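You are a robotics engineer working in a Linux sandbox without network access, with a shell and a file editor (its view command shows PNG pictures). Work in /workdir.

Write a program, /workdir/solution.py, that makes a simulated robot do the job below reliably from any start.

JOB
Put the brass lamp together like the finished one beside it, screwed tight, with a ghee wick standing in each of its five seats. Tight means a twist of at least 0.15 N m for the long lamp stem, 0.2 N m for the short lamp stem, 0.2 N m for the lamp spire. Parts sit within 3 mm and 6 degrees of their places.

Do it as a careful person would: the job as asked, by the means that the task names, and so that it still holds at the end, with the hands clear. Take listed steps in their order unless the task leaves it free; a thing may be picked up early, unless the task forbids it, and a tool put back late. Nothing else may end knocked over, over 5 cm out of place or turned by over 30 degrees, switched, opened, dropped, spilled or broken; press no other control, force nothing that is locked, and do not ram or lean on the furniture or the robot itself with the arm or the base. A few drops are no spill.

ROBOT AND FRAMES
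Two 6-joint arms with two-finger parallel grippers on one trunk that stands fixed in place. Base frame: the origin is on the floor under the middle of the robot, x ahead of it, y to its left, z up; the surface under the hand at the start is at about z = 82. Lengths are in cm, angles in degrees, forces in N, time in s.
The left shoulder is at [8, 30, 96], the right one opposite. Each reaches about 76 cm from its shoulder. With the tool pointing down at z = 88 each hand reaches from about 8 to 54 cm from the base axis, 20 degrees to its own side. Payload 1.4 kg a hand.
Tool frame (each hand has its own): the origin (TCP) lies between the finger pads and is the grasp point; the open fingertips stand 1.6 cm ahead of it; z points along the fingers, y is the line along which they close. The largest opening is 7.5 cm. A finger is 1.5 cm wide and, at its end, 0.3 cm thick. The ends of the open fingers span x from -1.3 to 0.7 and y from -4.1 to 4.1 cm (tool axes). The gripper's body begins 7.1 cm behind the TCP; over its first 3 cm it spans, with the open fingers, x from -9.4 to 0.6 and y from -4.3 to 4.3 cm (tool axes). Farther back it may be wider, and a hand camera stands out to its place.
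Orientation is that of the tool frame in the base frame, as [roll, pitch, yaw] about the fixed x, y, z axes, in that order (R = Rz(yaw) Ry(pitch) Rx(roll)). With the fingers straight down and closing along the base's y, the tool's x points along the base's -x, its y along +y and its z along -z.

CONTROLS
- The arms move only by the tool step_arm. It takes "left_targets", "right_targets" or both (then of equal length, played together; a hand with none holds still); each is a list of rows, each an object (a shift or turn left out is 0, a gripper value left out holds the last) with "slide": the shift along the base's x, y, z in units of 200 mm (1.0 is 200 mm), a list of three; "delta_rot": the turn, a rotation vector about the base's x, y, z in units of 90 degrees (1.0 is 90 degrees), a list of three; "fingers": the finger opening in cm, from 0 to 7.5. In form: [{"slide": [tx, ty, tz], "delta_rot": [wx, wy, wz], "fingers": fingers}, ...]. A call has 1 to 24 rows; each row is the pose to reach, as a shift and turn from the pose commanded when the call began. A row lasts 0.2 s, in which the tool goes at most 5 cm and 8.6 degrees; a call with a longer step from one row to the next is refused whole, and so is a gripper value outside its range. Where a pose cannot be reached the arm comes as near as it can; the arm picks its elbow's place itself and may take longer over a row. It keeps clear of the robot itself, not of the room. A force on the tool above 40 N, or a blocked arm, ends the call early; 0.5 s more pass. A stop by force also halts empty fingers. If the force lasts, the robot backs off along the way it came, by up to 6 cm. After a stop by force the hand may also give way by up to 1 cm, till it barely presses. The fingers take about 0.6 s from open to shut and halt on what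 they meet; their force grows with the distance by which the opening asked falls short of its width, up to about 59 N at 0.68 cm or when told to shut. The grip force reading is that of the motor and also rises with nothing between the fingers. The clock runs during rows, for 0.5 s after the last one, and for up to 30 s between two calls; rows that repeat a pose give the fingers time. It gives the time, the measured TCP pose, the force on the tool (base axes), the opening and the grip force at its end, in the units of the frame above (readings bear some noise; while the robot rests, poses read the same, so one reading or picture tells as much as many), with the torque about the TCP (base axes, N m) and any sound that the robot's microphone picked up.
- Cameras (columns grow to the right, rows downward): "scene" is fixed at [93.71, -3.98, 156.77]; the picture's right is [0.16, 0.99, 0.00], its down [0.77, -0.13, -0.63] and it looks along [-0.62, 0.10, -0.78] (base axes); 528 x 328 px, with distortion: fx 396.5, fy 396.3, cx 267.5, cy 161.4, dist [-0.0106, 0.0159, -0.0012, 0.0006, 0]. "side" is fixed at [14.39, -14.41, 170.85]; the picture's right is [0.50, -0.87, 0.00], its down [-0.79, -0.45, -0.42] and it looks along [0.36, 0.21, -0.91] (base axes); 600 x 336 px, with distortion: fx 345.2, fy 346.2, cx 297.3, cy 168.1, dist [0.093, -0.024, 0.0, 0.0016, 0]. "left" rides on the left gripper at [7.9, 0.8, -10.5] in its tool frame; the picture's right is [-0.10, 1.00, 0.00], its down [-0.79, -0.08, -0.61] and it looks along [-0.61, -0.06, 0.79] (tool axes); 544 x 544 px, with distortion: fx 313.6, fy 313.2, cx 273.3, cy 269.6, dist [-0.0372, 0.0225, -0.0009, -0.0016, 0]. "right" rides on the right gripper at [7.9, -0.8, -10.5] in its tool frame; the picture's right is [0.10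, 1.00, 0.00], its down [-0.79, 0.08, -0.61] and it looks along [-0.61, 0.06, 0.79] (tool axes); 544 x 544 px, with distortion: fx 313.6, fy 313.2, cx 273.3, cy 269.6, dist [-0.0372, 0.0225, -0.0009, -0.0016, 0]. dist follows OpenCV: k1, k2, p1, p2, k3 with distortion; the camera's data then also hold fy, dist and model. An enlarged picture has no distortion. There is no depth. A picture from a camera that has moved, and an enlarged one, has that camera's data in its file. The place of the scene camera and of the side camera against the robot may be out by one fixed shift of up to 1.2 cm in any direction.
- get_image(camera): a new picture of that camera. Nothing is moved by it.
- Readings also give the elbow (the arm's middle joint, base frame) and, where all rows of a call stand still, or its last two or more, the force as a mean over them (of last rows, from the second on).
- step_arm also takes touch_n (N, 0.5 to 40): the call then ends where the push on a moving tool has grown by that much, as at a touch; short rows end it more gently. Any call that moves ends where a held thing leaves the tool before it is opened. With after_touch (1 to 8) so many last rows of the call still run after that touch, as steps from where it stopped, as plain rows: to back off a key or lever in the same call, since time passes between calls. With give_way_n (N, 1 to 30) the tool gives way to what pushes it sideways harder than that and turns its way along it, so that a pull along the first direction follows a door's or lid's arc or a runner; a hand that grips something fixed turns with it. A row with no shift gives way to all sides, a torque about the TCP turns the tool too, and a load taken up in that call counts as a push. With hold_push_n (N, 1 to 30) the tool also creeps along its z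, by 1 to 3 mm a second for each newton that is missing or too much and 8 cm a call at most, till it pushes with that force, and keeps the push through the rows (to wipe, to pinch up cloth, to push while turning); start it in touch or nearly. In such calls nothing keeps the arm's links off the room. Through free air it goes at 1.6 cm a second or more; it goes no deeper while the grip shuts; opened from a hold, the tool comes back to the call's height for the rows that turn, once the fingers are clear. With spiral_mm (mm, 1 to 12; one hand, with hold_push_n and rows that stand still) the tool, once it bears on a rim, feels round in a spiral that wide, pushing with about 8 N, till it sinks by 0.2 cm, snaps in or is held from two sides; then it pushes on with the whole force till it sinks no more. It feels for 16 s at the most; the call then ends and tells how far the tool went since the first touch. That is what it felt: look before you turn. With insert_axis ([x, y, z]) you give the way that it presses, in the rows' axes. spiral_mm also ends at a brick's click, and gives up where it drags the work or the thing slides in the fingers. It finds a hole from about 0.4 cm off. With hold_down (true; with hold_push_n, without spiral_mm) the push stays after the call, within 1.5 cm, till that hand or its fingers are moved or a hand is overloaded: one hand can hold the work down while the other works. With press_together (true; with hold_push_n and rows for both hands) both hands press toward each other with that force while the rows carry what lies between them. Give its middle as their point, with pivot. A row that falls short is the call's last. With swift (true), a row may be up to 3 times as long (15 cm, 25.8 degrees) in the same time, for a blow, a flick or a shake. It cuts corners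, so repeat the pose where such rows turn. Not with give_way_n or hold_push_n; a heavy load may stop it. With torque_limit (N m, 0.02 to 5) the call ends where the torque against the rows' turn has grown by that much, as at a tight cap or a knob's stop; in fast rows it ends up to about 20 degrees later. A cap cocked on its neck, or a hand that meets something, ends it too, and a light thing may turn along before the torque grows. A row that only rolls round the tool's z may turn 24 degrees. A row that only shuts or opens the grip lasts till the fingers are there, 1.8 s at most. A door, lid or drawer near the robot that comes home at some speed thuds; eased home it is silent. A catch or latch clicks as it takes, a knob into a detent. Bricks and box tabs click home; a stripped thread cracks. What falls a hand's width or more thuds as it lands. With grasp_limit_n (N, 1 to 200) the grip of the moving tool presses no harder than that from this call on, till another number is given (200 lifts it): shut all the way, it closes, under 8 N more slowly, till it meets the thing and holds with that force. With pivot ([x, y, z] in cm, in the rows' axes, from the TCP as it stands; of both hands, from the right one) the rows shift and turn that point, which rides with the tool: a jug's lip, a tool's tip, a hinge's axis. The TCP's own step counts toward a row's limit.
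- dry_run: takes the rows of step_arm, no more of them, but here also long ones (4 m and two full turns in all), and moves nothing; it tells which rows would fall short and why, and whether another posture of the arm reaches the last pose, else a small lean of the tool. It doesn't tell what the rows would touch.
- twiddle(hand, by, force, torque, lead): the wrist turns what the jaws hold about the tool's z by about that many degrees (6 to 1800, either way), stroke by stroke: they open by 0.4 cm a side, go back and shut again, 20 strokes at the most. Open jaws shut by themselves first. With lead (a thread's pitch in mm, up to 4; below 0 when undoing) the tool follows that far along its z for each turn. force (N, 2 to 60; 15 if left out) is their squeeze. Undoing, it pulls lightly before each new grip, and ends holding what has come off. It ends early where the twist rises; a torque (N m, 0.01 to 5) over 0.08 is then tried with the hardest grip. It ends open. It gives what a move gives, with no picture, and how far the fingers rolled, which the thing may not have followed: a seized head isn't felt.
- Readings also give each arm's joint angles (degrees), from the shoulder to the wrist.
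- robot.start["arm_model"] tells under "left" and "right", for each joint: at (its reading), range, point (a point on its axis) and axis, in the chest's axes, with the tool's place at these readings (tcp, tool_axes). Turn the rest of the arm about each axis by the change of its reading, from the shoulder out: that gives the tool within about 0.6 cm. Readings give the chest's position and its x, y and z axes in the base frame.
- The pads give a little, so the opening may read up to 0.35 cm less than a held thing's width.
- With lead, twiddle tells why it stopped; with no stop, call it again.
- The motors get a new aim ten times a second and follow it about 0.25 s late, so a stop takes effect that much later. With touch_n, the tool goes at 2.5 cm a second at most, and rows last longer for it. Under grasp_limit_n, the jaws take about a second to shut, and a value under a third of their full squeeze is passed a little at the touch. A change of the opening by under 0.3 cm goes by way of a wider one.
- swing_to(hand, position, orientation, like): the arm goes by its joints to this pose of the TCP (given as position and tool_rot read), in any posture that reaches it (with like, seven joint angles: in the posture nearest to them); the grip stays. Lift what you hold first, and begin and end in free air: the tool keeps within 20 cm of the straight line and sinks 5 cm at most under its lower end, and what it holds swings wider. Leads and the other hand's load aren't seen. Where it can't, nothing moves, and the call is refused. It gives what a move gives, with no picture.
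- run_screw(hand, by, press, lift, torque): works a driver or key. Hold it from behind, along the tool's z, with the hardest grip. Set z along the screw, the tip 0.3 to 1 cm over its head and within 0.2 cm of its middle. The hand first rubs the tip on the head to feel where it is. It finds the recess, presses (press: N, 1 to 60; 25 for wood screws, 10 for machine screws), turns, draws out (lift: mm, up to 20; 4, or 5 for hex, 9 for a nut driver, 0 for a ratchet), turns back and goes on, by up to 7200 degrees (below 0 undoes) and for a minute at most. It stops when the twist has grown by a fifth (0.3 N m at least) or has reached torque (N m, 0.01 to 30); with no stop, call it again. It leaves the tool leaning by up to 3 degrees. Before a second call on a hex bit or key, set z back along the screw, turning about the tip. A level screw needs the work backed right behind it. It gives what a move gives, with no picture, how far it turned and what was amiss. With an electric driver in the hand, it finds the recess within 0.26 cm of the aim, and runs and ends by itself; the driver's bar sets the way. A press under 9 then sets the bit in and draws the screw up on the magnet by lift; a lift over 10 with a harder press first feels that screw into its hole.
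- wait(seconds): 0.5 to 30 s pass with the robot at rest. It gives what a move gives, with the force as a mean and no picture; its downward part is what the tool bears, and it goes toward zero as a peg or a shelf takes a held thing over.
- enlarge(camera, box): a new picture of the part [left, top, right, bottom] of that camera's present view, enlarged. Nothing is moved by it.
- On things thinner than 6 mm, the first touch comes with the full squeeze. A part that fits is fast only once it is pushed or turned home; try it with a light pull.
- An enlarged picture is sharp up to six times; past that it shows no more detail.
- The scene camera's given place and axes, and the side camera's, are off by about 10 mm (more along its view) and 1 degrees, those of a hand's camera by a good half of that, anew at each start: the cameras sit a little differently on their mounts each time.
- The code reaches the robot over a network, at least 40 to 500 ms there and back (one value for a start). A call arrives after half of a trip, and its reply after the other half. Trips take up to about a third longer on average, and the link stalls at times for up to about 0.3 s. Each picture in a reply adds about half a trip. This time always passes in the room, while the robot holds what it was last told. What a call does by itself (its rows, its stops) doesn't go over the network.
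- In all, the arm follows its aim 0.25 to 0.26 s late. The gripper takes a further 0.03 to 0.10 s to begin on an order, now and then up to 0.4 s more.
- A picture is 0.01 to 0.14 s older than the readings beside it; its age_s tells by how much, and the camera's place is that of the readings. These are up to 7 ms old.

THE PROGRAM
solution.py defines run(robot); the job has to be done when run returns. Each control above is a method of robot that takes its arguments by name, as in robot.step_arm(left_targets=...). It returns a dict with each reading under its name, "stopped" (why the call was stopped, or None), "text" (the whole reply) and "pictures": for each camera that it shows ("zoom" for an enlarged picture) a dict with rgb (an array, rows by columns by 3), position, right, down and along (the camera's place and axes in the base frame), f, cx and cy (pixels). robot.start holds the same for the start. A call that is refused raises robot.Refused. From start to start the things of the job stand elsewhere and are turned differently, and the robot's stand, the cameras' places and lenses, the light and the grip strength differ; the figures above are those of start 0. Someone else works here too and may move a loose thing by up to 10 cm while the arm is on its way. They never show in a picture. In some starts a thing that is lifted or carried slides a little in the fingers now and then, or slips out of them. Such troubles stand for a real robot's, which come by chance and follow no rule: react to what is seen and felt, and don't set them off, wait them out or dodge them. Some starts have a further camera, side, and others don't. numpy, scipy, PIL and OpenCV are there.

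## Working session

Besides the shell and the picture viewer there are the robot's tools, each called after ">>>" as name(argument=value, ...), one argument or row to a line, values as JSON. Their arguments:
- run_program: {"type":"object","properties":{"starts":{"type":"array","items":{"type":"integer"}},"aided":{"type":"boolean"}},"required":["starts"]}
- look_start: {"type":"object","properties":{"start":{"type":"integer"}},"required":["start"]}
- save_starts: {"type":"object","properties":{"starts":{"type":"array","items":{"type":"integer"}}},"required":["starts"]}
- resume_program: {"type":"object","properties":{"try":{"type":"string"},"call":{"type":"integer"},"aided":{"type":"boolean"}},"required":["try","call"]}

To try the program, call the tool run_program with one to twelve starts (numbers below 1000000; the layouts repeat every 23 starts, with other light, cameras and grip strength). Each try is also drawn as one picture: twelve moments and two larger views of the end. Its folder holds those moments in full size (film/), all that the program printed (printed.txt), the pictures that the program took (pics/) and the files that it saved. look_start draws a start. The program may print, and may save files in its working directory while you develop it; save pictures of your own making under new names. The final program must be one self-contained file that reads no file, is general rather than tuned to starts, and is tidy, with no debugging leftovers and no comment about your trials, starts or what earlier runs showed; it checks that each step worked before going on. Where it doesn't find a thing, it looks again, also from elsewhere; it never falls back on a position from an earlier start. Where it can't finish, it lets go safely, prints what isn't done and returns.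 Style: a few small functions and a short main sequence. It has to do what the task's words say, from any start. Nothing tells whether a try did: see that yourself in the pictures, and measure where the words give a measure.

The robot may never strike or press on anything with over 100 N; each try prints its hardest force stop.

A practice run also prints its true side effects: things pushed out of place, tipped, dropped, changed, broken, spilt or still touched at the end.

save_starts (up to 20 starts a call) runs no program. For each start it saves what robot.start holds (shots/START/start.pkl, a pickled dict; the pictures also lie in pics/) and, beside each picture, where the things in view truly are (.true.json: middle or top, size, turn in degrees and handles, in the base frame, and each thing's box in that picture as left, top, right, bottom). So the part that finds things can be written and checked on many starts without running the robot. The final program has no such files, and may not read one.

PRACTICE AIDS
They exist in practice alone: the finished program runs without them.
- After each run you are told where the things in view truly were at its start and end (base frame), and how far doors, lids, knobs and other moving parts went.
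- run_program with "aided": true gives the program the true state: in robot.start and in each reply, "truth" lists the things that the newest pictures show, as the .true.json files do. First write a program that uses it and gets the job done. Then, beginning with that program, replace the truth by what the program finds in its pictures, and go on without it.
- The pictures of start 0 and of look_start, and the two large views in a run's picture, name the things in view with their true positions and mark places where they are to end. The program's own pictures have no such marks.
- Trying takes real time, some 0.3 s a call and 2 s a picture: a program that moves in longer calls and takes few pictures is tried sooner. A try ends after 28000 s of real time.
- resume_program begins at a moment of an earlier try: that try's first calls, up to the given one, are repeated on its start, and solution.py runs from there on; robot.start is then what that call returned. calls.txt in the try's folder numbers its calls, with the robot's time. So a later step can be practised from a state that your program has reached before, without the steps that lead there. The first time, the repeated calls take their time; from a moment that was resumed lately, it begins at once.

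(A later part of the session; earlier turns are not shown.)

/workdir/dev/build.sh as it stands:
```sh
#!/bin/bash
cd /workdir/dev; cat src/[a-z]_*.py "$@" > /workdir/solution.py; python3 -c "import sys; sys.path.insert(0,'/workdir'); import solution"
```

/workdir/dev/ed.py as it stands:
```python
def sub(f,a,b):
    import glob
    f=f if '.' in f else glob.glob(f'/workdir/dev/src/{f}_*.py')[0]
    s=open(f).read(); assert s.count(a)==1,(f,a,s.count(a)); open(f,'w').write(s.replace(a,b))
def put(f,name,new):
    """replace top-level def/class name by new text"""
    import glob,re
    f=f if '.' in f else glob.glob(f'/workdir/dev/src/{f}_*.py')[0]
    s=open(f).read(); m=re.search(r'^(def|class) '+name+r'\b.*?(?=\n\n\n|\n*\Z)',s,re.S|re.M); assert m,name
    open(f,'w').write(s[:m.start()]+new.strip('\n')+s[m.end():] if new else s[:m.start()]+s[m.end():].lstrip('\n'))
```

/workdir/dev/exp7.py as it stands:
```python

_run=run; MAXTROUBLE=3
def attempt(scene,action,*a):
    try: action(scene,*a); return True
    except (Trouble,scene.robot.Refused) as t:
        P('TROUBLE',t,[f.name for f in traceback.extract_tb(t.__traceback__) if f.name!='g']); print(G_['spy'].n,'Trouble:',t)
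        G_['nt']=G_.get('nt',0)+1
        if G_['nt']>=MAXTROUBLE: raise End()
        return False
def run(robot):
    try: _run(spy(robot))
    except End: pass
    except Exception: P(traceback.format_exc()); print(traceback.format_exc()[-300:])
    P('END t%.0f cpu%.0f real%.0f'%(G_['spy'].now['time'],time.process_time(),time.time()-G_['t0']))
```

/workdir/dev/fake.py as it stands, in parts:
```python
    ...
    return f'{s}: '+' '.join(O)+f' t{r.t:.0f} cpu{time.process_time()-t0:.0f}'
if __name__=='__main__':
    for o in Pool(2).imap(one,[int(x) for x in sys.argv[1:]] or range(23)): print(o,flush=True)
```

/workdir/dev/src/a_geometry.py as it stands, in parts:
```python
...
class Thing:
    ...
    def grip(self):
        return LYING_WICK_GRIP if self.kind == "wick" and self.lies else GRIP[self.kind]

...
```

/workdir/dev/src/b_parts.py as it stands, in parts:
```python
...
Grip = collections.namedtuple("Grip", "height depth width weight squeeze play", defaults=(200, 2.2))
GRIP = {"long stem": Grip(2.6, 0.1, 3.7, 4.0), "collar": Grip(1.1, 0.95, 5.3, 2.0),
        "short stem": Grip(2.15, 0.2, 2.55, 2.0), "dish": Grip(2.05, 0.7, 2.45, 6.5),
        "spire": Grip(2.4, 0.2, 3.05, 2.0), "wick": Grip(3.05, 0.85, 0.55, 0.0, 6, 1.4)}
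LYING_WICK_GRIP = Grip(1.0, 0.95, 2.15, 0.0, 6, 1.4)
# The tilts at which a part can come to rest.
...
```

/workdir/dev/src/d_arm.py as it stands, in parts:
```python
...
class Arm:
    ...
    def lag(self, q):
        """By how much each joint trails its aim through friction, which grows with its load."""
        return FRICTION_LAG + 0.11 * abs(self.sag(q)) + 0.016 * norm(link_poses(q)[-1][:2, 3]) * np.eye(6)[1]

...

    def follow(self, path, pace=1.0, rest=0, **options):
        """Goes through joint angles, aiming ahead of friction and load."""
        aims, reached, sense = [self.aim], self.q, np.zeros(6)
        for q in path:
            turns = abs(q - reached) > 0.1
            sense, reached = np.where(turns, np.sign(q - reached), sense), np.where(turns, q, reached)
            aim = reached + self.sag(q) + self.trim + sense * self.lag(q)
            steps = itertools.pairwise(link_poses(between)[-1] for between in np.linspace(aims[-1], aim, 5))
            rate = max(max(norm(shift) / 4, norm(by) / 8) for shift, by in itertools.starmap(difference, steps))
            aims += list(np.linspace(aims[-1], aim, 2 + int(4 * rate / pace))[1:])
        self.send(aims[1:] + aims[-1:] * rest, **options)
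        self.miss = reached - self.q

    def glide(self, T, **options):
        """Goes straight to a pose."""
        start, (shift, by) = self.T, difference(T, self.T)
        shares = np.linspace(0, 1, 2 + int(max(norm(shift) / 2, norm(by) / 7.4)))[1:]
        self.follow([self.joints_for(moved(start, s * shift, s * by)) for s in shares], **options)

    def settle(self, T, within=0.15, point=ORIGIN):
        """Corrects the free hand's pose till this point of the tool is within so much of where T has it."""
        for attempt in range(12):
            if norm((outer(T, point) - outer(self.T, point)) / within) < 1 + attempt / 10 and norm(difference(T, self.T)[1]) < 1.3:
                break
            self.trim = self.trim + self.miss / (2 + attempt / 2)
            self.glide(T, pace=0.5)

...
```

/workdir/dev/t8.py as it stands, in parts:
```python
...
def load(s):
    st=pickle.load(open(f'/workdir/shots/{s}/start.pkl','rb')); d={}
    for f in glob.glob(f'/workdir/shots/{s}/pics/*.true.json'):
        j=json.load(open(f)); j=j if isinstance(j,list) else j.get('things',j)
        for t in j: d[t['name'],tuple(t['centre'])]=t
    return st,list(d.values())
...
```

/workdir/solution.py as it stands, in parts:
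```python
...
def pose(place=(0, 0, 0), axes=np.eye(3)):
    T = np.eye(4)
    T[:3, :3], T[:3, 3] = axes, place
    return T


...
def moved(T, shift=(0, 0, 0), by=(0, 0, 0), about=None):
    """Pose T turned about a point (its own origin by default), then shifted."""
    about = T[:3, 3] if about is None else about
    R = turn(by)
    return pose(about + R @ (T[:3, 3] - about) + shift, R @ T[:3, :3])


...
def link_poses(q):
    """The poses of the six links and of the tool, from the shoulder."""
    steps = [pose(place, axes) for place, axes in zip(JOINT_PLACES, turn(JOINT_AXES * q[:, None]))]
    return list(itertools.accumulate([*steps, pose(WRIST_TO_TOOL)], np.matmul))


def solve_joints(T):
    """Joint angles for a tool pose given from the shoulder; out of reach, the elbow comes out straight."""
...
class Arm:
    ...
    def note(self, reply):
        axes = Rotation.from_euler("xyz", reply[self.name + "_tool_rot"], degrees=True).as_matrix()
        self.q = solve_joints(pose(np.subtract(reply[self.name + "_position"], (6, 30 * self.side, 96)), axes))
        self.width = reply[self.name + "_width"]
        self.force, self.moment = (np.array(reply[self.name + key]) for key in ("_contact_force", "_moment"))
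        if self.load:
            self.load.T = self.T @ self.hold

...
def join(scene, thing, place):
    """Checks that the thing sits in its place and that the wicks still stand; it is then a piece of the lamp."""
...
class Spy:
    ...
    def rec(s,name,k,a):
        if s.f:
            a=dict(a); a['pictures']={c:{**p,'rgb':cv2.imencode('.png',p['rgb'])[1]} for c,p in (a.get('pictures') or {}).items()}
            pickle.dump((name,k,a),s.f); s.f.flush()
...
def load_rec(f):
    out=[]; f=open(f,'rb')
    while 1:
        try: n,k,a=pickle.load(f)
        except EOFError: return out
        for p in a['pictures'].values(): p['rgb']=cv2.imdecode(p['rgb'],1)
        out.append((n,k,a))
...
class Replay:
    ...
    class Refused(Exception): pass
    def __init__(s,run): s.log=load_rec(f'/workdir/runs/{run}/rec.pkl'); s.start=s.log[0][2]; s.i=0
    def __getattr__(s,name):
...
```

```bash
cd /workdir/runs && cut -c1-210 017_start43/log.txt | awk '/\[23[3-9]\]/{exit} {print}' | grep -v "^\[\(7\|8\|9\|10\|11\|12\|13\)[0-9]\]"; grep -h -E "END|STATE" 017_start68/log.txt
```

```text
[0] survey 
[35]   -> survey 11 views lost [] 
     dish m61 [51.16  8.95 82.9 ] tilt0 e[-0.4   0.91 -0.  ] dt0 
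     lamp m67 [53.28 30.65 82.  ] tilt0 e[-0.02  1.05  0.  ] dt0 
     colla m87 [46.97 -3.04 82.9 ] tilt0 e[-0.53  0.96  0.05] dt0 
     long  m85 [36.78 -5.68 82.9 ] tilt0 e[-0.62  1.12  0.05] dt0 
     short m87 [29.82 18.53 82.  ] tilt0 e[-0.28  1.33  0.  ] dt0 
     spire m83 [39.14 35.54 82.  ] tilt0 e[ 0.04  1.24 -0.  ] dt0 
     wick m83 [36.53 16.93 82.9 ] tilt0 e[-0.27  1.23  0.05] dt0 
     wick m90 [ 36.78 -11.35  82.  ] tilt0 e[-0.72  1.15  0.05] dt0 
     wick m92 [29.3   3.14 82.  ] tilt0 e[-0.5   1.24  0.05] dt0 
     wick m94 [35.99 24.13 82.  ] tilt0 e[-0.11  1.23  0.05] dt0 
     finis m62 [49.82 56.78 82.  ] tilt0 e[ 0.43  1.11 -0.  ] dt0 
     wick m69 [34.89  1.49 82.9 ] tilt0 e[-0.51  1.19  0.05] dt0
[35] STATE mount t71 cpu61 real130
[35] mount long stem
[35] STATE move t71 cpu62 real131
[35] carry_out long stem left take[  1.6  -50.17  36.    36.  ] leave[ 1.6 -1.7 36.  36. ] to [53.28 30.65 85.8 ] tilt0
[37]  look l tip 0.26 0.3 | long  m94 d0.01 [36.79 -5.68 82.9 ] tilt0.0 e[-0.61  1.12  0.05] dt0
[39]  look l tip 0.31 0.2 | long  m93 d0.01 [36.78 -5.67 82.9 ] tilt0.0 e[-0.62  1.13  0.05] dt0
[41]  look l tip 0.24 0.1 | long  m82 d0.03 [36.76 -5.64 82.9 ] tilt0.0 e[-0.64  1.16  0.05] dt0
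[45]   -> grip w3.62 f58.3 at[ 0.03 -0.05  0.17]
[46]   -> pick_up w3.62 F[ 0.1  0.6 -5.4] short[-0.02 -0.91 -0.76  0.55  0.03  0.04] sag[-0.   -1.33 -0.96 -2.07  0.01  0.01] [36.77 -5.56 85.18] e[-0.54  1.17  0.13] dt0
[46] STATE fit t117 cpu63 real178
[46] fit_on [0.  0.  3.8] 0.60
[50]  look l tip 0.48 0.7 | long  m80/29/91 d0.08 [53.67 31.14 88.07] tilt0.2 e[-0.03  1.03 -0.08] dt-1 | lamp m71/67/90 d0.02 [53.29 30.67 82.  ] tilt0.0 e[-0.01  1.07  0.  ] dt0 hold[-0.1  -0.03  0.04] trim[0
[65]  look l tip 0.46 0.7 | long  m78/34/89 d0.03 [53.68 30.58 87.16] tilt0.4 e[ 0.05  1.07 -0.09] dt-1 | lamp m73/68/81 d0.02 [53.31 30.69 82.  ] tilt0.0 e[0.01 1.09 0.  ] dt0 hold[-0.11 -0.04  0.05] trim[-0.1
[140]   -> grip w3.6 f59.0 at[ 0.11 -0.04  0.04]
[143]   -> stroke 0.02 long stem [([53.2, 29.7, 90.3], 132.0, 0, 85.5)] | foot [([53.2, 29.7, 84.2], 19.0, 0, 82.0)]
[145]  look l tip 0.35 0.4 | lamp m76 d0.16 [53.2  30.92 82.  ] tilt0.0 e[-0.    1.22  0.  ] dt0 | long  m81 d0.16 [53.12 30.81 85.4 ] tilt0.8 e[-0.05  1.16 -0.06] dt1
[146]   -> grip w3.59 f59.1 at[ 0.12 -0.04  0.  ]
[149]   -> stroke 0.07 long stem [([53.2, 29.7, 90.3], 11.0, 0, 85.4)] | foot [([53.2, 29.7, 84.2], 19.0, 0, 82.0)]
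[151]  look l tip 0.32 0.4 | lamp m75 d0.13 [53.24 30.91 82.  ] tilt0.0 e[0.04 1.21 0.  ] dt0 | long  m76 d0.14 [53.16 30.8  85.35] tilt0.6 e[-0.01  1.15 -0.1 ] dt1
[152]   -> grip w3.62 f58.3 at[ 0.08 -0.01  0.  ]
[155]   -> stroke 0.03 long stem [([53.2, 29.7, 90.2], -109.0, 0, 85.4)] | foot [([53.2, 29.7, 84.2], 19.0, 0, 82.0)]
[157]  look l tip 0.31 0.5 | lamp m74 d0.11 [53.21 30.9  82.  ] tilt0.0 e[0.01 1.2  0.  ] dt0 | long  m74 d0.14 [53.12 30.77 85.31] tilt0.5 e[-0.06  1.11 -0.04] dt1
[158]   -> grip w3.61 f58.8 at[ 0.01 -0.02  0.04]
[161]   -> stroke 0.05 long stem [([53.2, 29.8, 90.2], 131.0, 0, 85.3)] | foot [([53.2, 29.8, 84.2], 19.0, 0, 82.0)]
[163]  look l tip 0.32 0.4 | lamp m75 d0.15 [53.15 30.95 82.  ] tilt0.0 e[-0.05  1.15  0.  ] dt0 | long  m73 d0.22 [53.01 30.79 85.22] tilt2.2 e[-0.07  1.13 -0.13] dt2
[164]   -> grip w3.6 f59.0 at[0.11 0.03 0.12]
[167]   -> stroke 0.02 long stem [([53.2, 29.8, 90.1], 11.0, 0, 85.3)] | foot [([53.2, 29.8, 84.2], 20.0, 0, 82.0)]
[169]  look l tip 0.30 0.4 | lamp m76 d0.17 [53.25 30.95 82.  ] tilt0.0 e[0.05 1.15 0.  ] dt0 | long  m83 d0.25 [53.08 30.73 85.2 ] tilt2.6 e[ 0.01  1.1  -0.06] dt3
[170]   -> grip w3.58 f59.1 at[0.14 0.05 0.04]
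[173]   -> stroke 0.5 long stem [([53.2, 29.9, 90.1], -105.0, 0, 85.2)] | foot [([53.2, 29.9, 84.2], 15.0, 0, 82.0)]
[175]  look l tip 0.48 0.4 | lamp m67 d0.16 [53.17 31.1  82.  ] tilt0.0 e[-0.03  1.2   0.  ] dt0 | long  m78 d0.22 [53.05 31.18 85.13] tilt1.6 e[-0.03  1.22 -0.12] dt2
[177]   -> grip w3.64 f58.6 at[-0.   -0.04  0.04]
[180]   -> stroke 0.5 long stem [([53.3, 30.0, 90.1], -133.0, 0, 85.2)] | foot [([53.3, 30.0, 84.2], -12.0, 0, 82.0)]
[185]  look l tip 0.31 0.5 | lamp m68/65/54 d0.15 [53.36 31.02 82.  ] tilt0.0 e[0.06 1.02 0.  ] dt0 | long  m85/85/80 d0.26 [53.37 31.01 85.18] tilt0.5 e[ 0.05  1.04 -0.07] dt1
[185] STATE mount t375 cpu98 real540
[185] mount collar
[185] STATE move t375 cpu99 real541
[185] carry_out collar left take[  1.31 -85.1   32.    32.  ] leave[ 1.58 -1.25 32.   32.  ] to [53.36 31.02 92.22] tilt0
[187]  look l tip 0.29 0.4 | colla m93 d0.03 [46.94 -3.05 82.9 ] tilt0.0 e[-0.56  0.95  0.05] dt0
[189]  look l tip 0.47 0.6 | colla m94 d0.02 [46.96 -3.04 82.9 ] tilt0.0 e[-0.54  0.96  0.05] dt0
[191]  look l tip 0.47 0.7 | colla m95 d0.02 [46.98 -3.05 82.9 ] tilt0.0 e[-0.52  0.95  0.05] dt0
[194]   -> grip w5.29 f59.0 at[ 0.05 -0.06  0.91]
[195]   -> pick_up w5.29 F[-1.2  1.4 -4.7] short[-0.13 -0.99 -1.17  0.43  0.06  0.06] sag[-0.   -0.74 -0.44 -0.58 -0.36 -0.  ] [46.93 -2.91 84.68] e[-0.46  0.99  0.13] dt0
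[195] STATE fit t396 cpu101 real567
[195] fit_on [ 0.    0.   10.22] 2.68
[199]  look l tip 0.32 0.6 | colla m94/77/12 d0.42 [53.6  30.68 96.6 ] tilt1.3 e[ 0.1   0.96 -0.05] dt0 | lamp m81/74/32 d0.12 [53.32 30.9  82.  ] tilt0.0 e[0.02 0.9  0.  ] dt0 hold[ 0.02 -0.03  0.79] trim[0. 0
[207]  look l tip 0.36 0.7 | colla m95/67/11 d0.07 [53.35 30.87 95.32] tilt0.0 e[ 0.05  0.87 -0.03] dt-1 | lamp m77/73/34 d0.05 [53.31 30.86 82.  ] tilt0.0 e[0.01 0.86 0.  ] dt0 hold[ 0.02 -0.03  0.78] trim[ 0.
[211]  look l tip 0.36 0.6 | colla m94/63/26 d0.13 [53.25 30.83 94.18] tilt1.2 e[ 0.07  0.93 -0.07] dt-1 | lamp m79/74/32 d0.02 [53.31 30.84 82.  ] tilt0.0 e[0.01 0.84 0.  ] dt0 hold[ 0.01 -0.03  0.78] trim[ 0.
[215]  look l tip 0.46 0.7 | colla m87/54/26 d0.14 [53.32 30.91 92.19] tilt0.3 e[ 0.02  0.91 -0.06] dt0 | lamp m70/66/27 d0.04 [53.28 30.84 82.  ] tilt0.0 e[-0.02  0.84  0.  ] dt0 hold[ 0.   -0.03  0.8 ] trim[ 
[221]  look l tip 0.26 0.4 | lamp m56/69/83 d0.05 [53.3  30.89 82.  ] tilt0.0 e[-0.    0.89  0.  ] dt0 | colla m92/77/89 d0.14 [53.25 30.95 92.21] tilt0.3 e[-0.05  0.95 -0.04] dt0
[221] STATE mount t431 cpu119 real660
[221] mount short stem
[221] STATE move t431 cpu120 real661
[221] carry_out short stem left take[  1.6  -28.91  36.    36.  ] leave[ 1.6  -1.41 36.   36.  ] to [53.3  30.89 94.34] tilt0
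[223]  look l tip 0.09 0.0 | short m88 d0.04 [29.85 18.52 82.  ] tilt0.0 e[-0.25  1.32  0.  ] dt0
[225]  look l tip 0.14 0.1 | short m92 d0.01 [29.86 18.51 82.  ] tilt0.0 e[-0.24  1.31  0.  ] dt0
[227]  look l tip 0.21 0.1 | short m82 d0.03 [29.88 18.5  82.  ] tilt0.0 e[-0.22  1.3   0.  ] dt0
[232] TROUBLE the fingers did not close on the short stem ['attempt', 'assemble', 'mount', 'bring', 'carry_out', 'pick_up', 'grip']
[232] free_hand left
[35] STATE mount t62 cpu60 real130
[35] STATE move t62 cpu63 real133
[57] STATE move t119 cpu68 real205
[70] STATE fit t136 cpu70 real227
[102] STATE screw t176 cpu91 real301
[200] STATE mount t364 cpu112 real573
[200] STATE move t364 cpu113 real574
[210] STATE fit t381 cpu115 real599
[238] STATE mount t411 cpu134 real694
[238] STATE move t411 cpu135 real695
[282] STATE mount t473 cpu172 real797
[282] STATE move t473 cpu173 real798
[326] STATE mount t550 cpu221 real925
[326] STATE move t550 cpu221 real926
[337] END t593 cpu225 real968
```

```bash
cd /workdir/runs && for s in 43 47 68; do echo == $s; awk '/fit_on/{p=1} /STATE screw|STATE mount/{p=0} p' 017_start$s/log.txt | sed -E 's/\| lamp m[0-9\/]+ d[0-9.]+ (\[[^]]*\]).*dt0 hold/L\1 hold/; s/look l tip [0-9.]+ [0-9.]+ //' | cut -c1-200 | head -14; done; cat > /tmp/r.py <<'EOF'
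import sys; sys.path.insert(0,'/workdir')
from solution import *
for s,n in((43,232),(47,251),(68,247)):
    L=load_rec(f'/workdir/runs/017_start{s}/rec.pkl'); print(L[n][2]['left_width'],L[n][2]['left_grasp_force'],L[n-1][2]['left_width'])
    if s==43:
        for i in range(47,70):
            n_,k,a=L[i]
            if n_=='step_arm': print(i,a['time'],a['left_position'],a['left_joint angles'],np.array(k['left_targets'][-1]['slide'])*20,np.array(k['left_targets'][-1]['delta_rot'])*90,len(k['left_targets']))
EOF
python3 /tmp/r.py
```

```text
== 43
[46] fit_on [0.  0.  3.8] 0.60
[50]  | long  m80/29/91 d0.08 [53.67 31.14 88.07] tilt0.2 e[-0.03  1.03 -0.08] dt-1 L[53.29 30.67 82.  ] hold[-0.1  -0.03  0.04] trim[0. 0. 0. 0. 0. 0.] sag-2.1
[65]  | long  m78/34/89 d0.03 [53.68 30.58 87.16] tilt0.4 e[ 0.05  1.07 -0.09] dt-1 L[53.31 30.69 82.  ] hold[-0.11 -0.04  0.05] trim[-0.16 -0.22 -0.22 -0.04 -0.05 -0.15] sag-2.1
[74]  | long  m80/38/91 d0.11 [53.41 30.54 86.79] tilt0.2 e[-0.01  1.04 -0.06] dt-1 L[53.31 30.69 82.  ] hold[-0.11 -0.03  0.06] trim[-0.05 -0.21 -0.07 -0.24  0.07 -0.09] sag-2.1
[85]  | long  m80/37/91 d0.05 [53.36 30.67 86.8 ] tilt0.3 e[-0.03  1.1  -0.05] dt0 L[53.31 30.71 82.  ] hold[-0.1  -0.03  0.05] trim[ 0.06 -0.14 -0.03 -0.2  -0.05  0.  ] sag-2.0
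[89]  | long  m81/33/89 d0.03 [53.24 30.73 85.89] tilt1.2 e[ 0.04  1.14 -0.06] dt0 L[53.32 30.69 82.  ] hold[-0.1  -0.02  0.06] trim[ 0.06 -0.14 -0.03 -0.2  -0.05  0.  ] sag-2.0
[195] fit_on [ 0.    0.   10.22] 2.68
[199]  | colla m94/77/12 d0.42 [53.6  30.68 96.6 ] tilt1.3 e[ 0.1   0.96 -0.05] dt0 L[53.32 30.9  82.  ] hold[ 0.02 -0.03  0.79] trim[0. 0. 0. 0. 0. 0.] sag-0.8
[207]  | colla m95/67/11 d0.07 [53.35 30.87 95.32] tilt0.0 e[ 0.05  0.87 -0.03] dt-1 L[53.31 30.86 82.  ] hold[ 0.02 -0.03  0.78] trim[ 0.12 -0.24  0.17 -0.45 -0.04 -0.04] sag-0.8
[211]  | colla m94/63/26 d0.13 [53.25 30.83 94.18] tilt1.2 e[ 0.07  0.93 -0.07] dt-1 L[53.31 30.84 82.  ] hold[ 0.01 -0.03  0.78] trim[ 0.12 -0.24  0.17 -0.45 -0.04 -0.04] sag-0.8
[215]  | colla m87/54/26 d0.14 [53.32 30.91 92.19] tilt0.3 e[ 0.02  0.91 -0.06] dt0 L[53.28 30.84 82.  ] hold[ 0.   -0.03  0.8 ] trim[ 0.12 -0.24  0.17 -0.45 -0.04 -0.04] sag-0.8
[221]  | lamp m56/69/83 d0.05 [53.3  30.89 82.  ] tilt0.0 e[-0.    0.89  0.  ] dt0 | colla m92/77/89 d0.14 [53.25 30.95 92.21] tilt0.3 e[-0.05  0.95 -0.04] dt0
== 47
[46] fit_on [0.  0.  3.8] 0.60
[50]  | long  m73/64/88 d0.31 [43.17 28.99 88.49] tilt0.1 e[-0.23  1.78  0.04] dt0 L[42.85 28.82 82.  ] hold[-0.15  0.01 -0.09] trim[0. 0. 0. 0. 0. 0.] sag-2.2
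[58]  | long  m72/56/39 d0.30 [43.18 29.02 86.87] tilt0.5 e[-0.26  1.82 -0.08] dt0 L[42.9  28.86 82.  ] hold[-0.16  0.02 -0.08] trim[-0.02  0.08  0.02 -0.44 -0.23  0.15] sag-2.2
[64]  | long  m78/54/90 d0.09 [42.99 28.85 86.87] tilt0.4 e[-0.19  1.84 -0.08] dt-1 L[42.93 28.91 82.  ] hold[-0.1   0.01 -0.13] trim[-0.12  0.07  0.12 -0.53 -0.05 -0.01] sag-2.2
[73]  | long  m80/54/76 d0.09 [43.02 28.85 86.77] tilt0.3 e[-0.18  1.82 -0.08] dt0 L[42.93 28.93 82.  ] hold[-0.09  0.01 -0.14] trim[-0.04  0.05  0.04 -0.61  0.11  0.04] sag-2.2
[77]  | long  m80/59/65 d0.06 [42.94 28.93 85.83] tilt1.1 e[-0.17  1.91 -0.02] dt0 L[42.93 28.91 82.  ] hold[-0.08  0.02 -0.12] trim[-0.04  0.05  0.04 -0.61  0.11  0.04] sag-2.1
[189] fit_on [ 0.    0.   10.22] 2.68
[193]  | colla m98/31/72 d0.35 [43.01 29.22 96.9 ] tilt0.8 e[-0.5   2.02  0.15] dt-0 L[43.2 29.  82. ] hold[-0.12 -0.    0.79] trim[0. 0. 0. 0. 0. 0.] sag-0.8
[200]  | colla m75/39/86 d0.21 [43.37 29.18 95.21] tilt1.0 e[-0.31  1.99  0.06] dt-0 L[43.22 28.94 82.  ] hold[-0.15  0.04  0.76] trim[-0.06 -0.13 -0.23 -0.18 -0.21  0.11] sag-0.7
[206]  | colla m100/80/21 d0.20 [43.28 28.81 95.25] tilt1.4 e[-0.34  1.9  -0.  ] dt0 L[43.22 28.89 82.  ] hold[-0.13 -0.    0.79] trim[-0.05 -0.15 -0.16 -0.4  -0.14  0.07] sag-0.8
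[210]  | colla m100/76/29 d0.04 [43.35 28.78 94.67] tilt1.3 e[-0.26  1.87 -0.08] dt-1 L[43.22 28.86 82.  ] hold[-0.11 -0.01  0.78] trim[-0.05 -0.15 -0.16 -0.4  -0.14  0.07] sag-0.7
[221]  | colla m96/84/18 d0.13 [43.24 28.68 95.34] tilt0.2 e[-0.26  1.78 -0.01] dt-1 L[43.22 28.85 82.  ] hold[-0.11 -0.01  0.77] trim[ 0.   -0.07 -0.24 -0.38 -0.04  0.05] sag-0.7
[228]  | colla m99/87/18 d0.05 [43.24 28.82 95.37] tilt0.2 e[-0.26  1.82 -0.08] dt-1 L[43.22 28.83 82.  ] hold[-0.12 -0.    0.78] trim[ 0.04  0.03 -0.36 -0.25  0.06  0.09] sag-0.7
[232]  | colla m98/77/19 d0.03 [43.2  28.81 94.04] tilt1.9 e[-0.28  1.81 -0.01] dt-1 L[43.22 28.83 82.  ] hold[-0.12 -0.01  0.79] trim[ 0.04  0.03 -0.36 -0.25  0.06  0.09] sag-0.6
== 68
[70] fit_on [0.  0.  3.8] 0.60
[74]  | long  m81/44/77 d0.32 [50.48 14.93 87.84] tilt0.5 e[-0.78 -0.07 -0.11] dt0 L[50.   15.23 82.  ] hold[ 0.01 -0.01  0.16] trim[0. 0. 0. 0. 0. 0.] sag-2.4
[87]  | long  m80/47/85 d0.18 [50.12 15.01 86.82] tilt0.4 e[-0.7  -0.06 -0.13] dt0 L[50.   15.21 82.  ] hold[ 0.01 -0.    0.16] trim[ 0.02 -0.34  0.22  0.03 -0.04  0.01] sag-2.5
[91]  | long  m81/47/82 d0.04 [50.08 15.17 86.78] tilt0.2 e[-0.74 -0.04 -0.07] dt0 L[50.  15.2 82. ] hold[ 0.02 -0.    0.15] trim[-0.04 -0.35  0.21  0.05  0.21 -0.03] sag-2.4
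[95]  | long  m78/48/84 d0.10 [49.92 15.25 86.01] tilt0.9 e[-0.72 -0.1  -0.05] dt-0 L[50.   15.19 82.  ] hold[ 0.02 -0.    0.15] trim[-0.04 -0.35  0.21  0.05  0.21 -0.03] sag-2.3
[99]  | long  m80/51/80 d0.19 [49.99 15.2  85.72] tilt0.1 e[-0.71 -0.1  -0.13] dt0 L[50.01 15.18 82.  ] hold[0.03 0.   0.14] trim[-0.04 -0.35  0.21  0.05  0.21 -0.03] sag-2.4
[210] fit_on [ 0.    0.   10.22] 2.68
[214]  | colla m81/91/91 d0.32 [49.5  16.26 96.44] tilt0.8 e[-0.79  0.17 -0.11] dt-0 L[49.79 15.69 82.  ] hold[0.05 0.01 0.61] trim[0. 0. 0. 0. 0. 0.] sag-1.5
[219]  | colla m84/90/93 d0.12 [49.9  15.77 95.24] tilt0.1 e[-0.8   0.07 -0.01] dt0 L[49.84 15.64 82.  ] hold[0.04 0.01 0.61] trim[-0.13 -0.13 -0.16 -0.02  0.06 -0.1 ] sag-1.5
[224]  | colla m83/87/93 d0.11 [49.82 15.59 95.32] tilt0.2 e[-0.78  0.09 -0.03] dt0 L[49.85 15.63 82.  ] hold[0.03 0.01 0.62] trim[-0.14 -0.23 -0.11 -0.15  0.05  0.02] sag-1.5
[228]  | colla m73/90/92 d0.06 [49.81 15.59 94.25] tilt1.5 e[-0.77  0.09 -0.  ] dt-0 L[49.85 15.62 82.  ] hold[0.03 0.02 0.64] trim[-0.14 -0.23 -0.11 -0.15  0.05  0.02] sag-1.5
[232]  | colla m80/83/84 d0.07 [49.89 15.63 92.17] tilt0.2 e[-0.81  0.03 -0.08] dt0 L[49.85 15.62 82.  ] hold[0.01 0.01 0.64] trim[-0.14 -0.23 -0.11 -0.15  0.05  0.02] sag-1.5
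[238]  | lamp m78/63/79 d0.03 [49.87 15.6  82.  ] tilt0.0 e[-0.73 -0.    0.  ] dt0 | colla m94/91/89 d0.04 [49.94 15.57 92.17] tilt0.5 e[-0.76 -0.03 -0.08] dt0
3.15 59.0 4.77
47 120.6 [53.85, 30.04, 90.48] [0.5, 26.3, 0.0, 93.1, 26.4, 91.1, -1.5] [16.18 37.79  2.15] [ 1.59  0.22 48.69] 13
51 125.9 [53.44, 29.59, 88.94] [1.1, 26.9, 0.0, 95.7, 23.7, 91.5, -0.8] [-0.37 -0.62 -2.94] [-0.26  1.77  0.37] 2
52 127.1 [53.52, 29.41, 89.1] [1.0, 26.7, 0.0, 95.8, 23.5, 90.7, -0.8] [ 0.57 -0.15  2.18] [-0.72 -2.89 -0.72] 2
53 128.1 [53.41, 29.53, 89.0] [1.1, 26.7, 0.0, 95.8, 23.8, 91.3, -0.8] [-0.33  0.42 -1.02] [1.03 1.7  0.81] 1
54 129.0 [53.48, 29.48, 89.11] [1.2, 26.7, 0.0, 95.8, 23.6, 91.2, -0.8] [ 0.38 -0.22  1.09] [-0.49 -1.88 -0.37] 1
55 130.0 [53.55, 29.42, 89.08] [1.2, 26.7, 0.0, 95.8, 23.4, 91.3, -0.8] [-0.09 -0.04 -0.88] [ 0.02  1.06 -0.08] 1
56 130.9 [53.47, 29.55, 89.2] [1.1, 26.6, 0.0, 95.6, 23.9, 91.3, -0.8] [-0.13  0.25  0.78] [-0.01 -0.51  0.27] 1
57 131.9 [53.64, 29.48, 89.19] [1.1, 26.7, 0.0, 95.7, 23.3, 91.3, -0.8] [-0.18 -0.16 -1.16] [ 0.02  1.07 -0.16] 1
58 132.9 [53.45, 29.49, 89.16] [1.0, 26.5, 0.0, 96.0, 23.5, 91.1, -0.8] [-0.14 -0.05  0.73] [-0.01 -0.47 -0.08] 1
59 134.1 [53.71, 29.56, 89.47] [1.2, 26.5, 0.0, 95.3, 23.7, 91.6, -0.8] [0.62 0.22 0.16] [ 0.46 -0.47  0.47] 1
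60 135.0 [53.48, 29.64, 89.05] [1.0, 26.5, 0.0, 96.3, 23.1, 91.3, -0.8] [-0.48 -0.11 -0.83] [-0.76  0.85 -0.5 ] 1
61 136.0 [53.23, 29.68, 89.01] [0.9, 26.5, 0.0, 96.1, 23.9, 91.3, -0.8] [0.24 0.03 0.65] [ 0.38 -0.16  0.18] 1
62 136.9 [53.85, 29.5, 89.54] [1.1, 26.6, 0.0, 95.2, 23.5, 91.3, -0.8] [ 0.5  -0.29  0.3 ] [-0.09 -1.36 -0.33] 1
66 141.9 [53.56, 29.51, 89.12] [0.9, 26.5, 0.0, 96.2, 23.0, 90.7, -0.8] [-0.81  0.29 -1.13] [-0.58  1.59  0.09] 1
67 142.8 [53.24, 29.55, 89.03] [1.0, 26.5, 0.0, 96.1, 23.9, 91.1, -0.9] [0.24 0.19 0.68] [ 1.16 -0.19  0.16] 1
68 143.8 [53.78, 29.58, 89.35] [0.9, 26.5, 0.0, 95.7, 23.0, 91.0, -0.7] [0.58 0.   0.37] [-0.86 -1.58  0.51] 1
69 144.8 [53.27, 29.57, 89.02] [0.9, 26.5, 0.0, 96.2, 23.7, 90.9, -0.9] [-1.23 -0.11 -1.24] [ 0.47  2.85 -0.84] 1
3.22 51.6 4.71
3.13 52.3 4.77
```

View /workdir/runs/017_start43/look0227.jpg

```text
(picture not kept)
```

```bash
cat > /workdir/dev/t14.py <<'EOF'
import sys; sys.path.insert(0,'/workdir')
from solution import *
def trace(run,arm='left'):
    f=open(f'/workdir/runs/{run}/rec.pkl','rb'); L=[]
    while 1:
        try: L.append(pickle.load(f))
        except EOFError: break
    def Q(a): return solve_joints(pose(np.subtract(a[arm+'_position'],(6,30 if arm=='left' else -30,96)),Rotation.from_euler('xyz',a[arm+'_tool_rot'],degrees=True).as_matrix()))
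    aim=q=Q(L[0][2]); out=[]
    for i,(n,k,a) in enumerate(L):
        if n=='step_arm' and arm+'_targets' in k:
            r=k[arm+'_targets']; new=solve_joints(moved(link_poses(aim)[-1],np.array(r[-1]['slide'])*20,np.array(r[-1]['delta_rot'])*90))
            out.append((i,len(r),aim,new,q,Q(a))); aim,q=new,Q(a)
            if a['stopped']: aim=q
    return out
if __name__=='__main__':
    for run,a,b in zip(sys.argv[1::3],sys.argv[2::3],sys.argv[3::3]):
        print(run)
        for i,n,a0,a1,q0,q1 in trace(run):
            if int(a)<=i<=int(b): print(i,n,' | '.join(f'{d:+.2f} {m:+.2f} {e:+.2f}' for d,m,e in zip(a1-a0,q1-q0,(a1-q1)[:5])))
EOF
cd /workdir/dev; echo "daim dq aim-q"; python3 t14.py 017_start43 47 86 017_start47 47 74
```

```text
daim dq aim-q
017_start43
47 13 +48.44 +48.60 -0.17 | -2.97 -2.96 -2.25 | -1.09 -2.13 -0.68 | +4.89 +5.35 -1.98 | +1.17 +1.15 +0.06
51 2 -0.80 -0.61 -0.36 | +2.17 +0.52 -0.61 | +2.92 +2.68 -0.44 | -3.30 -2.68 -2.59 | +0.49 +0.36 +0.19
52 2 +0.18 +0.08 -0.25 | -2.09 -0.22 -2.48 | -0.72 +0.09 -1.26 | -0.10 -0.26 -2.43 | -1.08 -0.85 -0.04
53 1 +0.05 -0.08 -0.12 | +1.05 +0.12 -1.55 | +0.06 -0.08 -1.11 | +0.62 +0.36 -2.18 | +1.25 +0.65 +0.56
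54 1 -0.06 -0.05 -0.13 | -1.11 -0.14 -2.52 | -0.06 +0.07 -1.24 | -0.72 -0.23 -2.66 | -0.54 -0.03 +0.05
55 1 -0.04 -0.07 -0.10 | +1.03 +0.10 -1.58 | +0.05 -0.03 -1.15 | -0.03 -0.16 -2.53 | -0.02 -0.02 +0.05
56 1 +0.29 +0.15 +0.05 | -1.07 -0.11 -2.54 | -0.03 -0.20 -0.98 | +0.59 +0.51 -2.45 | -0.02 +0.03 +0.00
57 1 -0.20 -0.08 -0.08 | +1.03 +0.08 -1.60 | +0.73 +0.06 -0.31 | -0.68 -0.55 -2.59 | +0.03 -0.02 +0.05
58 1 -0.06 +0.07 -0.21 | -1.05 -0.23 -2.42 | +0.02 +0.34 -0.63 | +0.56 +0.10 -2.13 | -0.02 -0.18 +0.21
59 1 +0.06 -0.11 -0.05 | +0.90 +0.05 -1.56 | -1.45 -0.63 -1.44 | +0.08 +0.18 -2.22 | +0.63 +0.54 +0.30
60 1 +0.22 +0.19 -0.02 | +0.04 +0.02 -1.55 | +1.48 +0.84 -0.81 | -0.68 -0.56 -2.34 | -1.06 -0.29 -0.47
61 1 -0.13 +0.07 -0.22 | +0.02 -0.01 -1.52 | -1.47 -0.18 -2.10 | +1.30 +0.89 -1.92 | +0.49 -0.07 +0.09
62 1 -0.30 -0.20 -0.32 | -0.01 +0.02 -1.55 | -0.03 -0.77 -1.37 | -1.32 -0.55 -2.69 | -0.06 -0.02 +0.05
66 1 +0.58 +0.20 +0.06 | +0.01 -0.03 -1.51 | +1.87 +0.88 -0.37 | -0.31 -0.44 -2.57 | -0.79 -0.54 -0.20
67 1 -0.20 -0.10 -0.03 | -0.02 -0.05 -1.47 | -1.47 -0.02 -1.82 | +1.31 +0.86 -2.12 | +1.13 +0.35 +0.58
68 1 +0.24 +0.11 +0.09 | -0.04 +0.07 -1.58 | -0.04 -0.39 -1.47 | -1.49 -0.87 -2.74 | -0.47 -0.10 +0.22
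69 1 -0.19 -0.03 -0.07 | +0.05 -0.07 -1.46 | +1.49 +0.45 -0.44 | +1.30 +0.72 -2.15 | -0.07 -0.04 +0.18
70 1 -0.02 -0.22 +0.12 | -0.05 +0.03 -1.54 | -1.46 -0.00 -1.89 | -1.39 -0.83 -2.72 | -0.03 +0.10 +0.06
71 1 +0.27 +0.18 +0.22 | +0.02 -0.01 -1.51 | -0.04 -0.15 -1.79 | +1.31 +0.26 -1.67 | +0.08 +0.07 +0.06
75 1 +0.16 +0.01 +0.36 | +1.15 +0.11 -0.47 | -0.36 -0.24 -1.91 | +0.46 +0.42 -1.62 | +0.04 +0.08 +0.01
76 1 +0.07 +0.25 +0.18 | -1.02 +0.00 -1.49 | -0.06 -0.76 -1.21 | -0.64 +0.36 -2.63 | -0.62 -0.38 -0.23
77 1 -0.15 +0.02 +0.01 | +0.00 -0.09 -1.40 | +1.62 +0.92 -0.51 | -0.71 -0.94 -2.40 | +1.08 +0.54 +0.31
78 1 +0.01 -0.03 +0.05 | +1.06 +0.07 -0.41 | -1.50 -0.11 -1.91 | +1.43 +0.74 -1.71 | -1.11 -0.39 -0.42
79 1 -0.02 -0.08 +0.11 | -1.04 +0.00 -1.45 | -0.05 -0.55 -1.41 | -1.28 -0.15 -2.84 | +0.47 +0.08 -0.03
80 1 -0.06 -0.09 +0.14 | +0.00 +0.02 -1.47 | +1.49 +0.43 -0.35 | +0.61 +0.05 -2.29 | +0.06 +0.06 -0.03
81 1 +0.24 +0.14 +0.24 | +0.02 -0.04 -1.41 | -0.64 +0.06 -1.05 | +0.04 -0.02 -2.23 | +0.05 +0.04 -0.01
82 1 -0.18 +0.02 +0.04 | -0.03 +0.06 -1.50 | -0.80 -0.05 -1.81 | -0.02 -0.01 -2.24 | -0.60 -0.41 -0.20
86 6 +0.02 +0.06 +0.00 | +2.37 +1.22 -0.35 | +0.83 -0.11 -0.87 | +0.11 -0.01 -2.12 | +0.20 +0.03 -0.03
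017_start47
47 11 +36.58 +36.26 +0.34 | -52.07 -53.80 -1.74 | +75.54 +74.71 -0.08 | -21.88 -20.90 -3.57 | +0.80 +0.93 -0.14
51 2 -0.77 -0.29 -0.13 | +2.78 +1.22 -0.18 | +2.85 +3.09 -0.32 | -3.83 -4.12 -3.28 | +0.43 +0.13 +0.16
52 1 +0.20 +0.22 -0.15 | -0.80 -0.14 -0.84 | -1.48 -0.18 -1.62 | +0.69 +0.32 -2.92 | -0.50 -0.09 -0.25
53 1 -0.28 -0.17 -0.25 | +0.84 +0.18 -0.18 | +0.70 -0.14 -0.77 | -0.82 -0.72 -3.01 | -0.06 -0.12 -0.19
54 1 +0.24 +0.02 -0.04 | -0.77 +0.02 -0.96 | +0.76 +0.35 -0.36 | +1.39 +0.63 -2.25 | +0.62 +0.24 +0.20
55 1 +0.02 -0.07 +0.05 | +0.01 +0.04 -0.99 | -1.46 -0.12 -1.70 | -1.37 -0.52 -3.10 | -0.48 -0.02 -0.26
59 1 -0.55 -0.10 -0.41 | +0.02 -0.02 -0.95 | -0.10 -0.44 -1.35 | +1.74 +1.06 -2.42 | +0.70 -0.04 +0.48
60 1 -0.09 -0.10 -0.40 | -0.01 -0.02 -0.94 | +1.53 +0.29 -0.11 | -1.50 -0.57 -3.35 | +0.09 +0.04 +0.54
61 1 -0.04 -0.22 -0.22 | -0.01 -0.01 -0.95 | -0.72 -0.02 -0.81 | +0.62 +0.02 -2.75 | +0.07 +0.35 +0.26
65 1 +0.49 +0.16 +0.11 | -0.01 +0.02 -0.97 | +1.08 +0.77 -0.50 | -1.38 -1.08 -3.05 | -1.08 -0.74 -0.09
66 1 -0.19 -0.13 +0.05 | +0.01 +0.03 -0.99 | -1.56 -0.51 -1.55 | +1.45 +0.98 -2.58 | +1.25 +0.62 +0.54
67 1 +0.22 +0.14 +0.13 | +0.02 -0.03 -0.94 | +1.45 +0.09 -0.19 | -1.49 -0.76 -3.31 | -0.49 +0.03 +0.02
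68 1 -0.17 -0.01 -0.03 | -0.02 +0.02 -0.99 | -0.73 -0.03 -0.89 | +1.34 +0.61 -2.58 | +0.02 -0.09 +0.13
69 1 -0.01 -0.02 -0.02 | +0.02 +0.03 -0.99 | -0.02 -0.02 -0.89 | -1.41 -0.60 -3.38 | -0.07 +0.01 +0.06
70 1 -0.02 +0.02 -0.06 | +0.02 -0.08 -0.89 | -0.02 +0.07 -0.98 | +1.33 +0.22 -2.27 | +0.01 -0.01 +0.07
74 4 +0.02 -0.02 -0.02 | +2.33 +1.66 -0.22 | +0.10 -0.08 -0.80 | -0.45 -0.29 -2.44 | -0.01 +0.13 -0.06
```

```bash
cd /workdir/dev && cat > /tmp/e.py <<'EOF'
import sys,re; sys.path.insert(0,'/workdir/dev')
from ed import *
sub('b','Grip(2.15, 0.2, 2.55, 2.0)','Grip(4.65, 0.3, 3.6, 2.0)')
sub('b','LYING_WICK_GRIP = Grip(1.0, 0.95, 2.15, 0.0, 6, 1.4)','LYING_GRIP = GRIP | {"short stem": Grip(2.0, 0.95, 2.8, 2.0), "wick": Grip(1.0, 0.95, 2.15, 0.0, 6, 1.4)}')
sub('a','return LYING_WICK_GRIP if self.kind == "wick" and self.lies else GRIP[self.kind]','return (LYING_GRIP if self.lies else GRIP)[self.kind]')
sub('d','def follow(self, path, pace=1.0, rest=0, **options):','def follow(self, path, pace=1.0, rest=0, lead=1.0, **options):')
sub('d','+ sense * self.lag(q)','+ lead * sense * self.lag(q)')
sub('d','self.glide(T, pace=0.5)','self.glide(T, pace=0.5, lead=0.62)')
sub('/workdir/dev/exp7.py','MAXTROUBLE=3','MAXTROUBLE=2')
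EOF
python3 /tmp/e.py && ./build.sh dbg.py && OMP_NUM_THREADS=1 timeout 570 python3 fake.py | grep -oE "^[0-9]+:|sh[LR][^]]*\]|!!.*|OK" | tr '\n' ' '; ./build.sh dbg.py dbg2.py exp7.py
```

```text
0: shL36 [40 98] OK 1: shL36 [40 120] OK 2: shL36 [40 120] OK 3: !!the long stem can't be brought to the lamp ['mount', 'bring'] t11 cpu1 4: shL36 [40 120] OK 5: shL36 [40 98] OK 6: shL36 [40 120] OK 7: shL40 [48 98] OK 8: shL36 [40 112] OK 9: shL36 [32 105] OK 10: shL36 [40 90] OK 11: shL48 [48 90] OK 12: shL36 [40 120] OK 13: shL36 [40 120] OK 14: shL36* loL36 [40 120] shL36 [40 120] OK 15: shL40 [64 98] OK 16: shL36 [40 112] OK 17: shL36 [32 120] OK 18: shL36 [40 98] OK 19: shL36 [40 120] OK 20: shL36 [40 120] OK 21: shL36 [40 120] OK 22: shL36 [32 120] OK 
```

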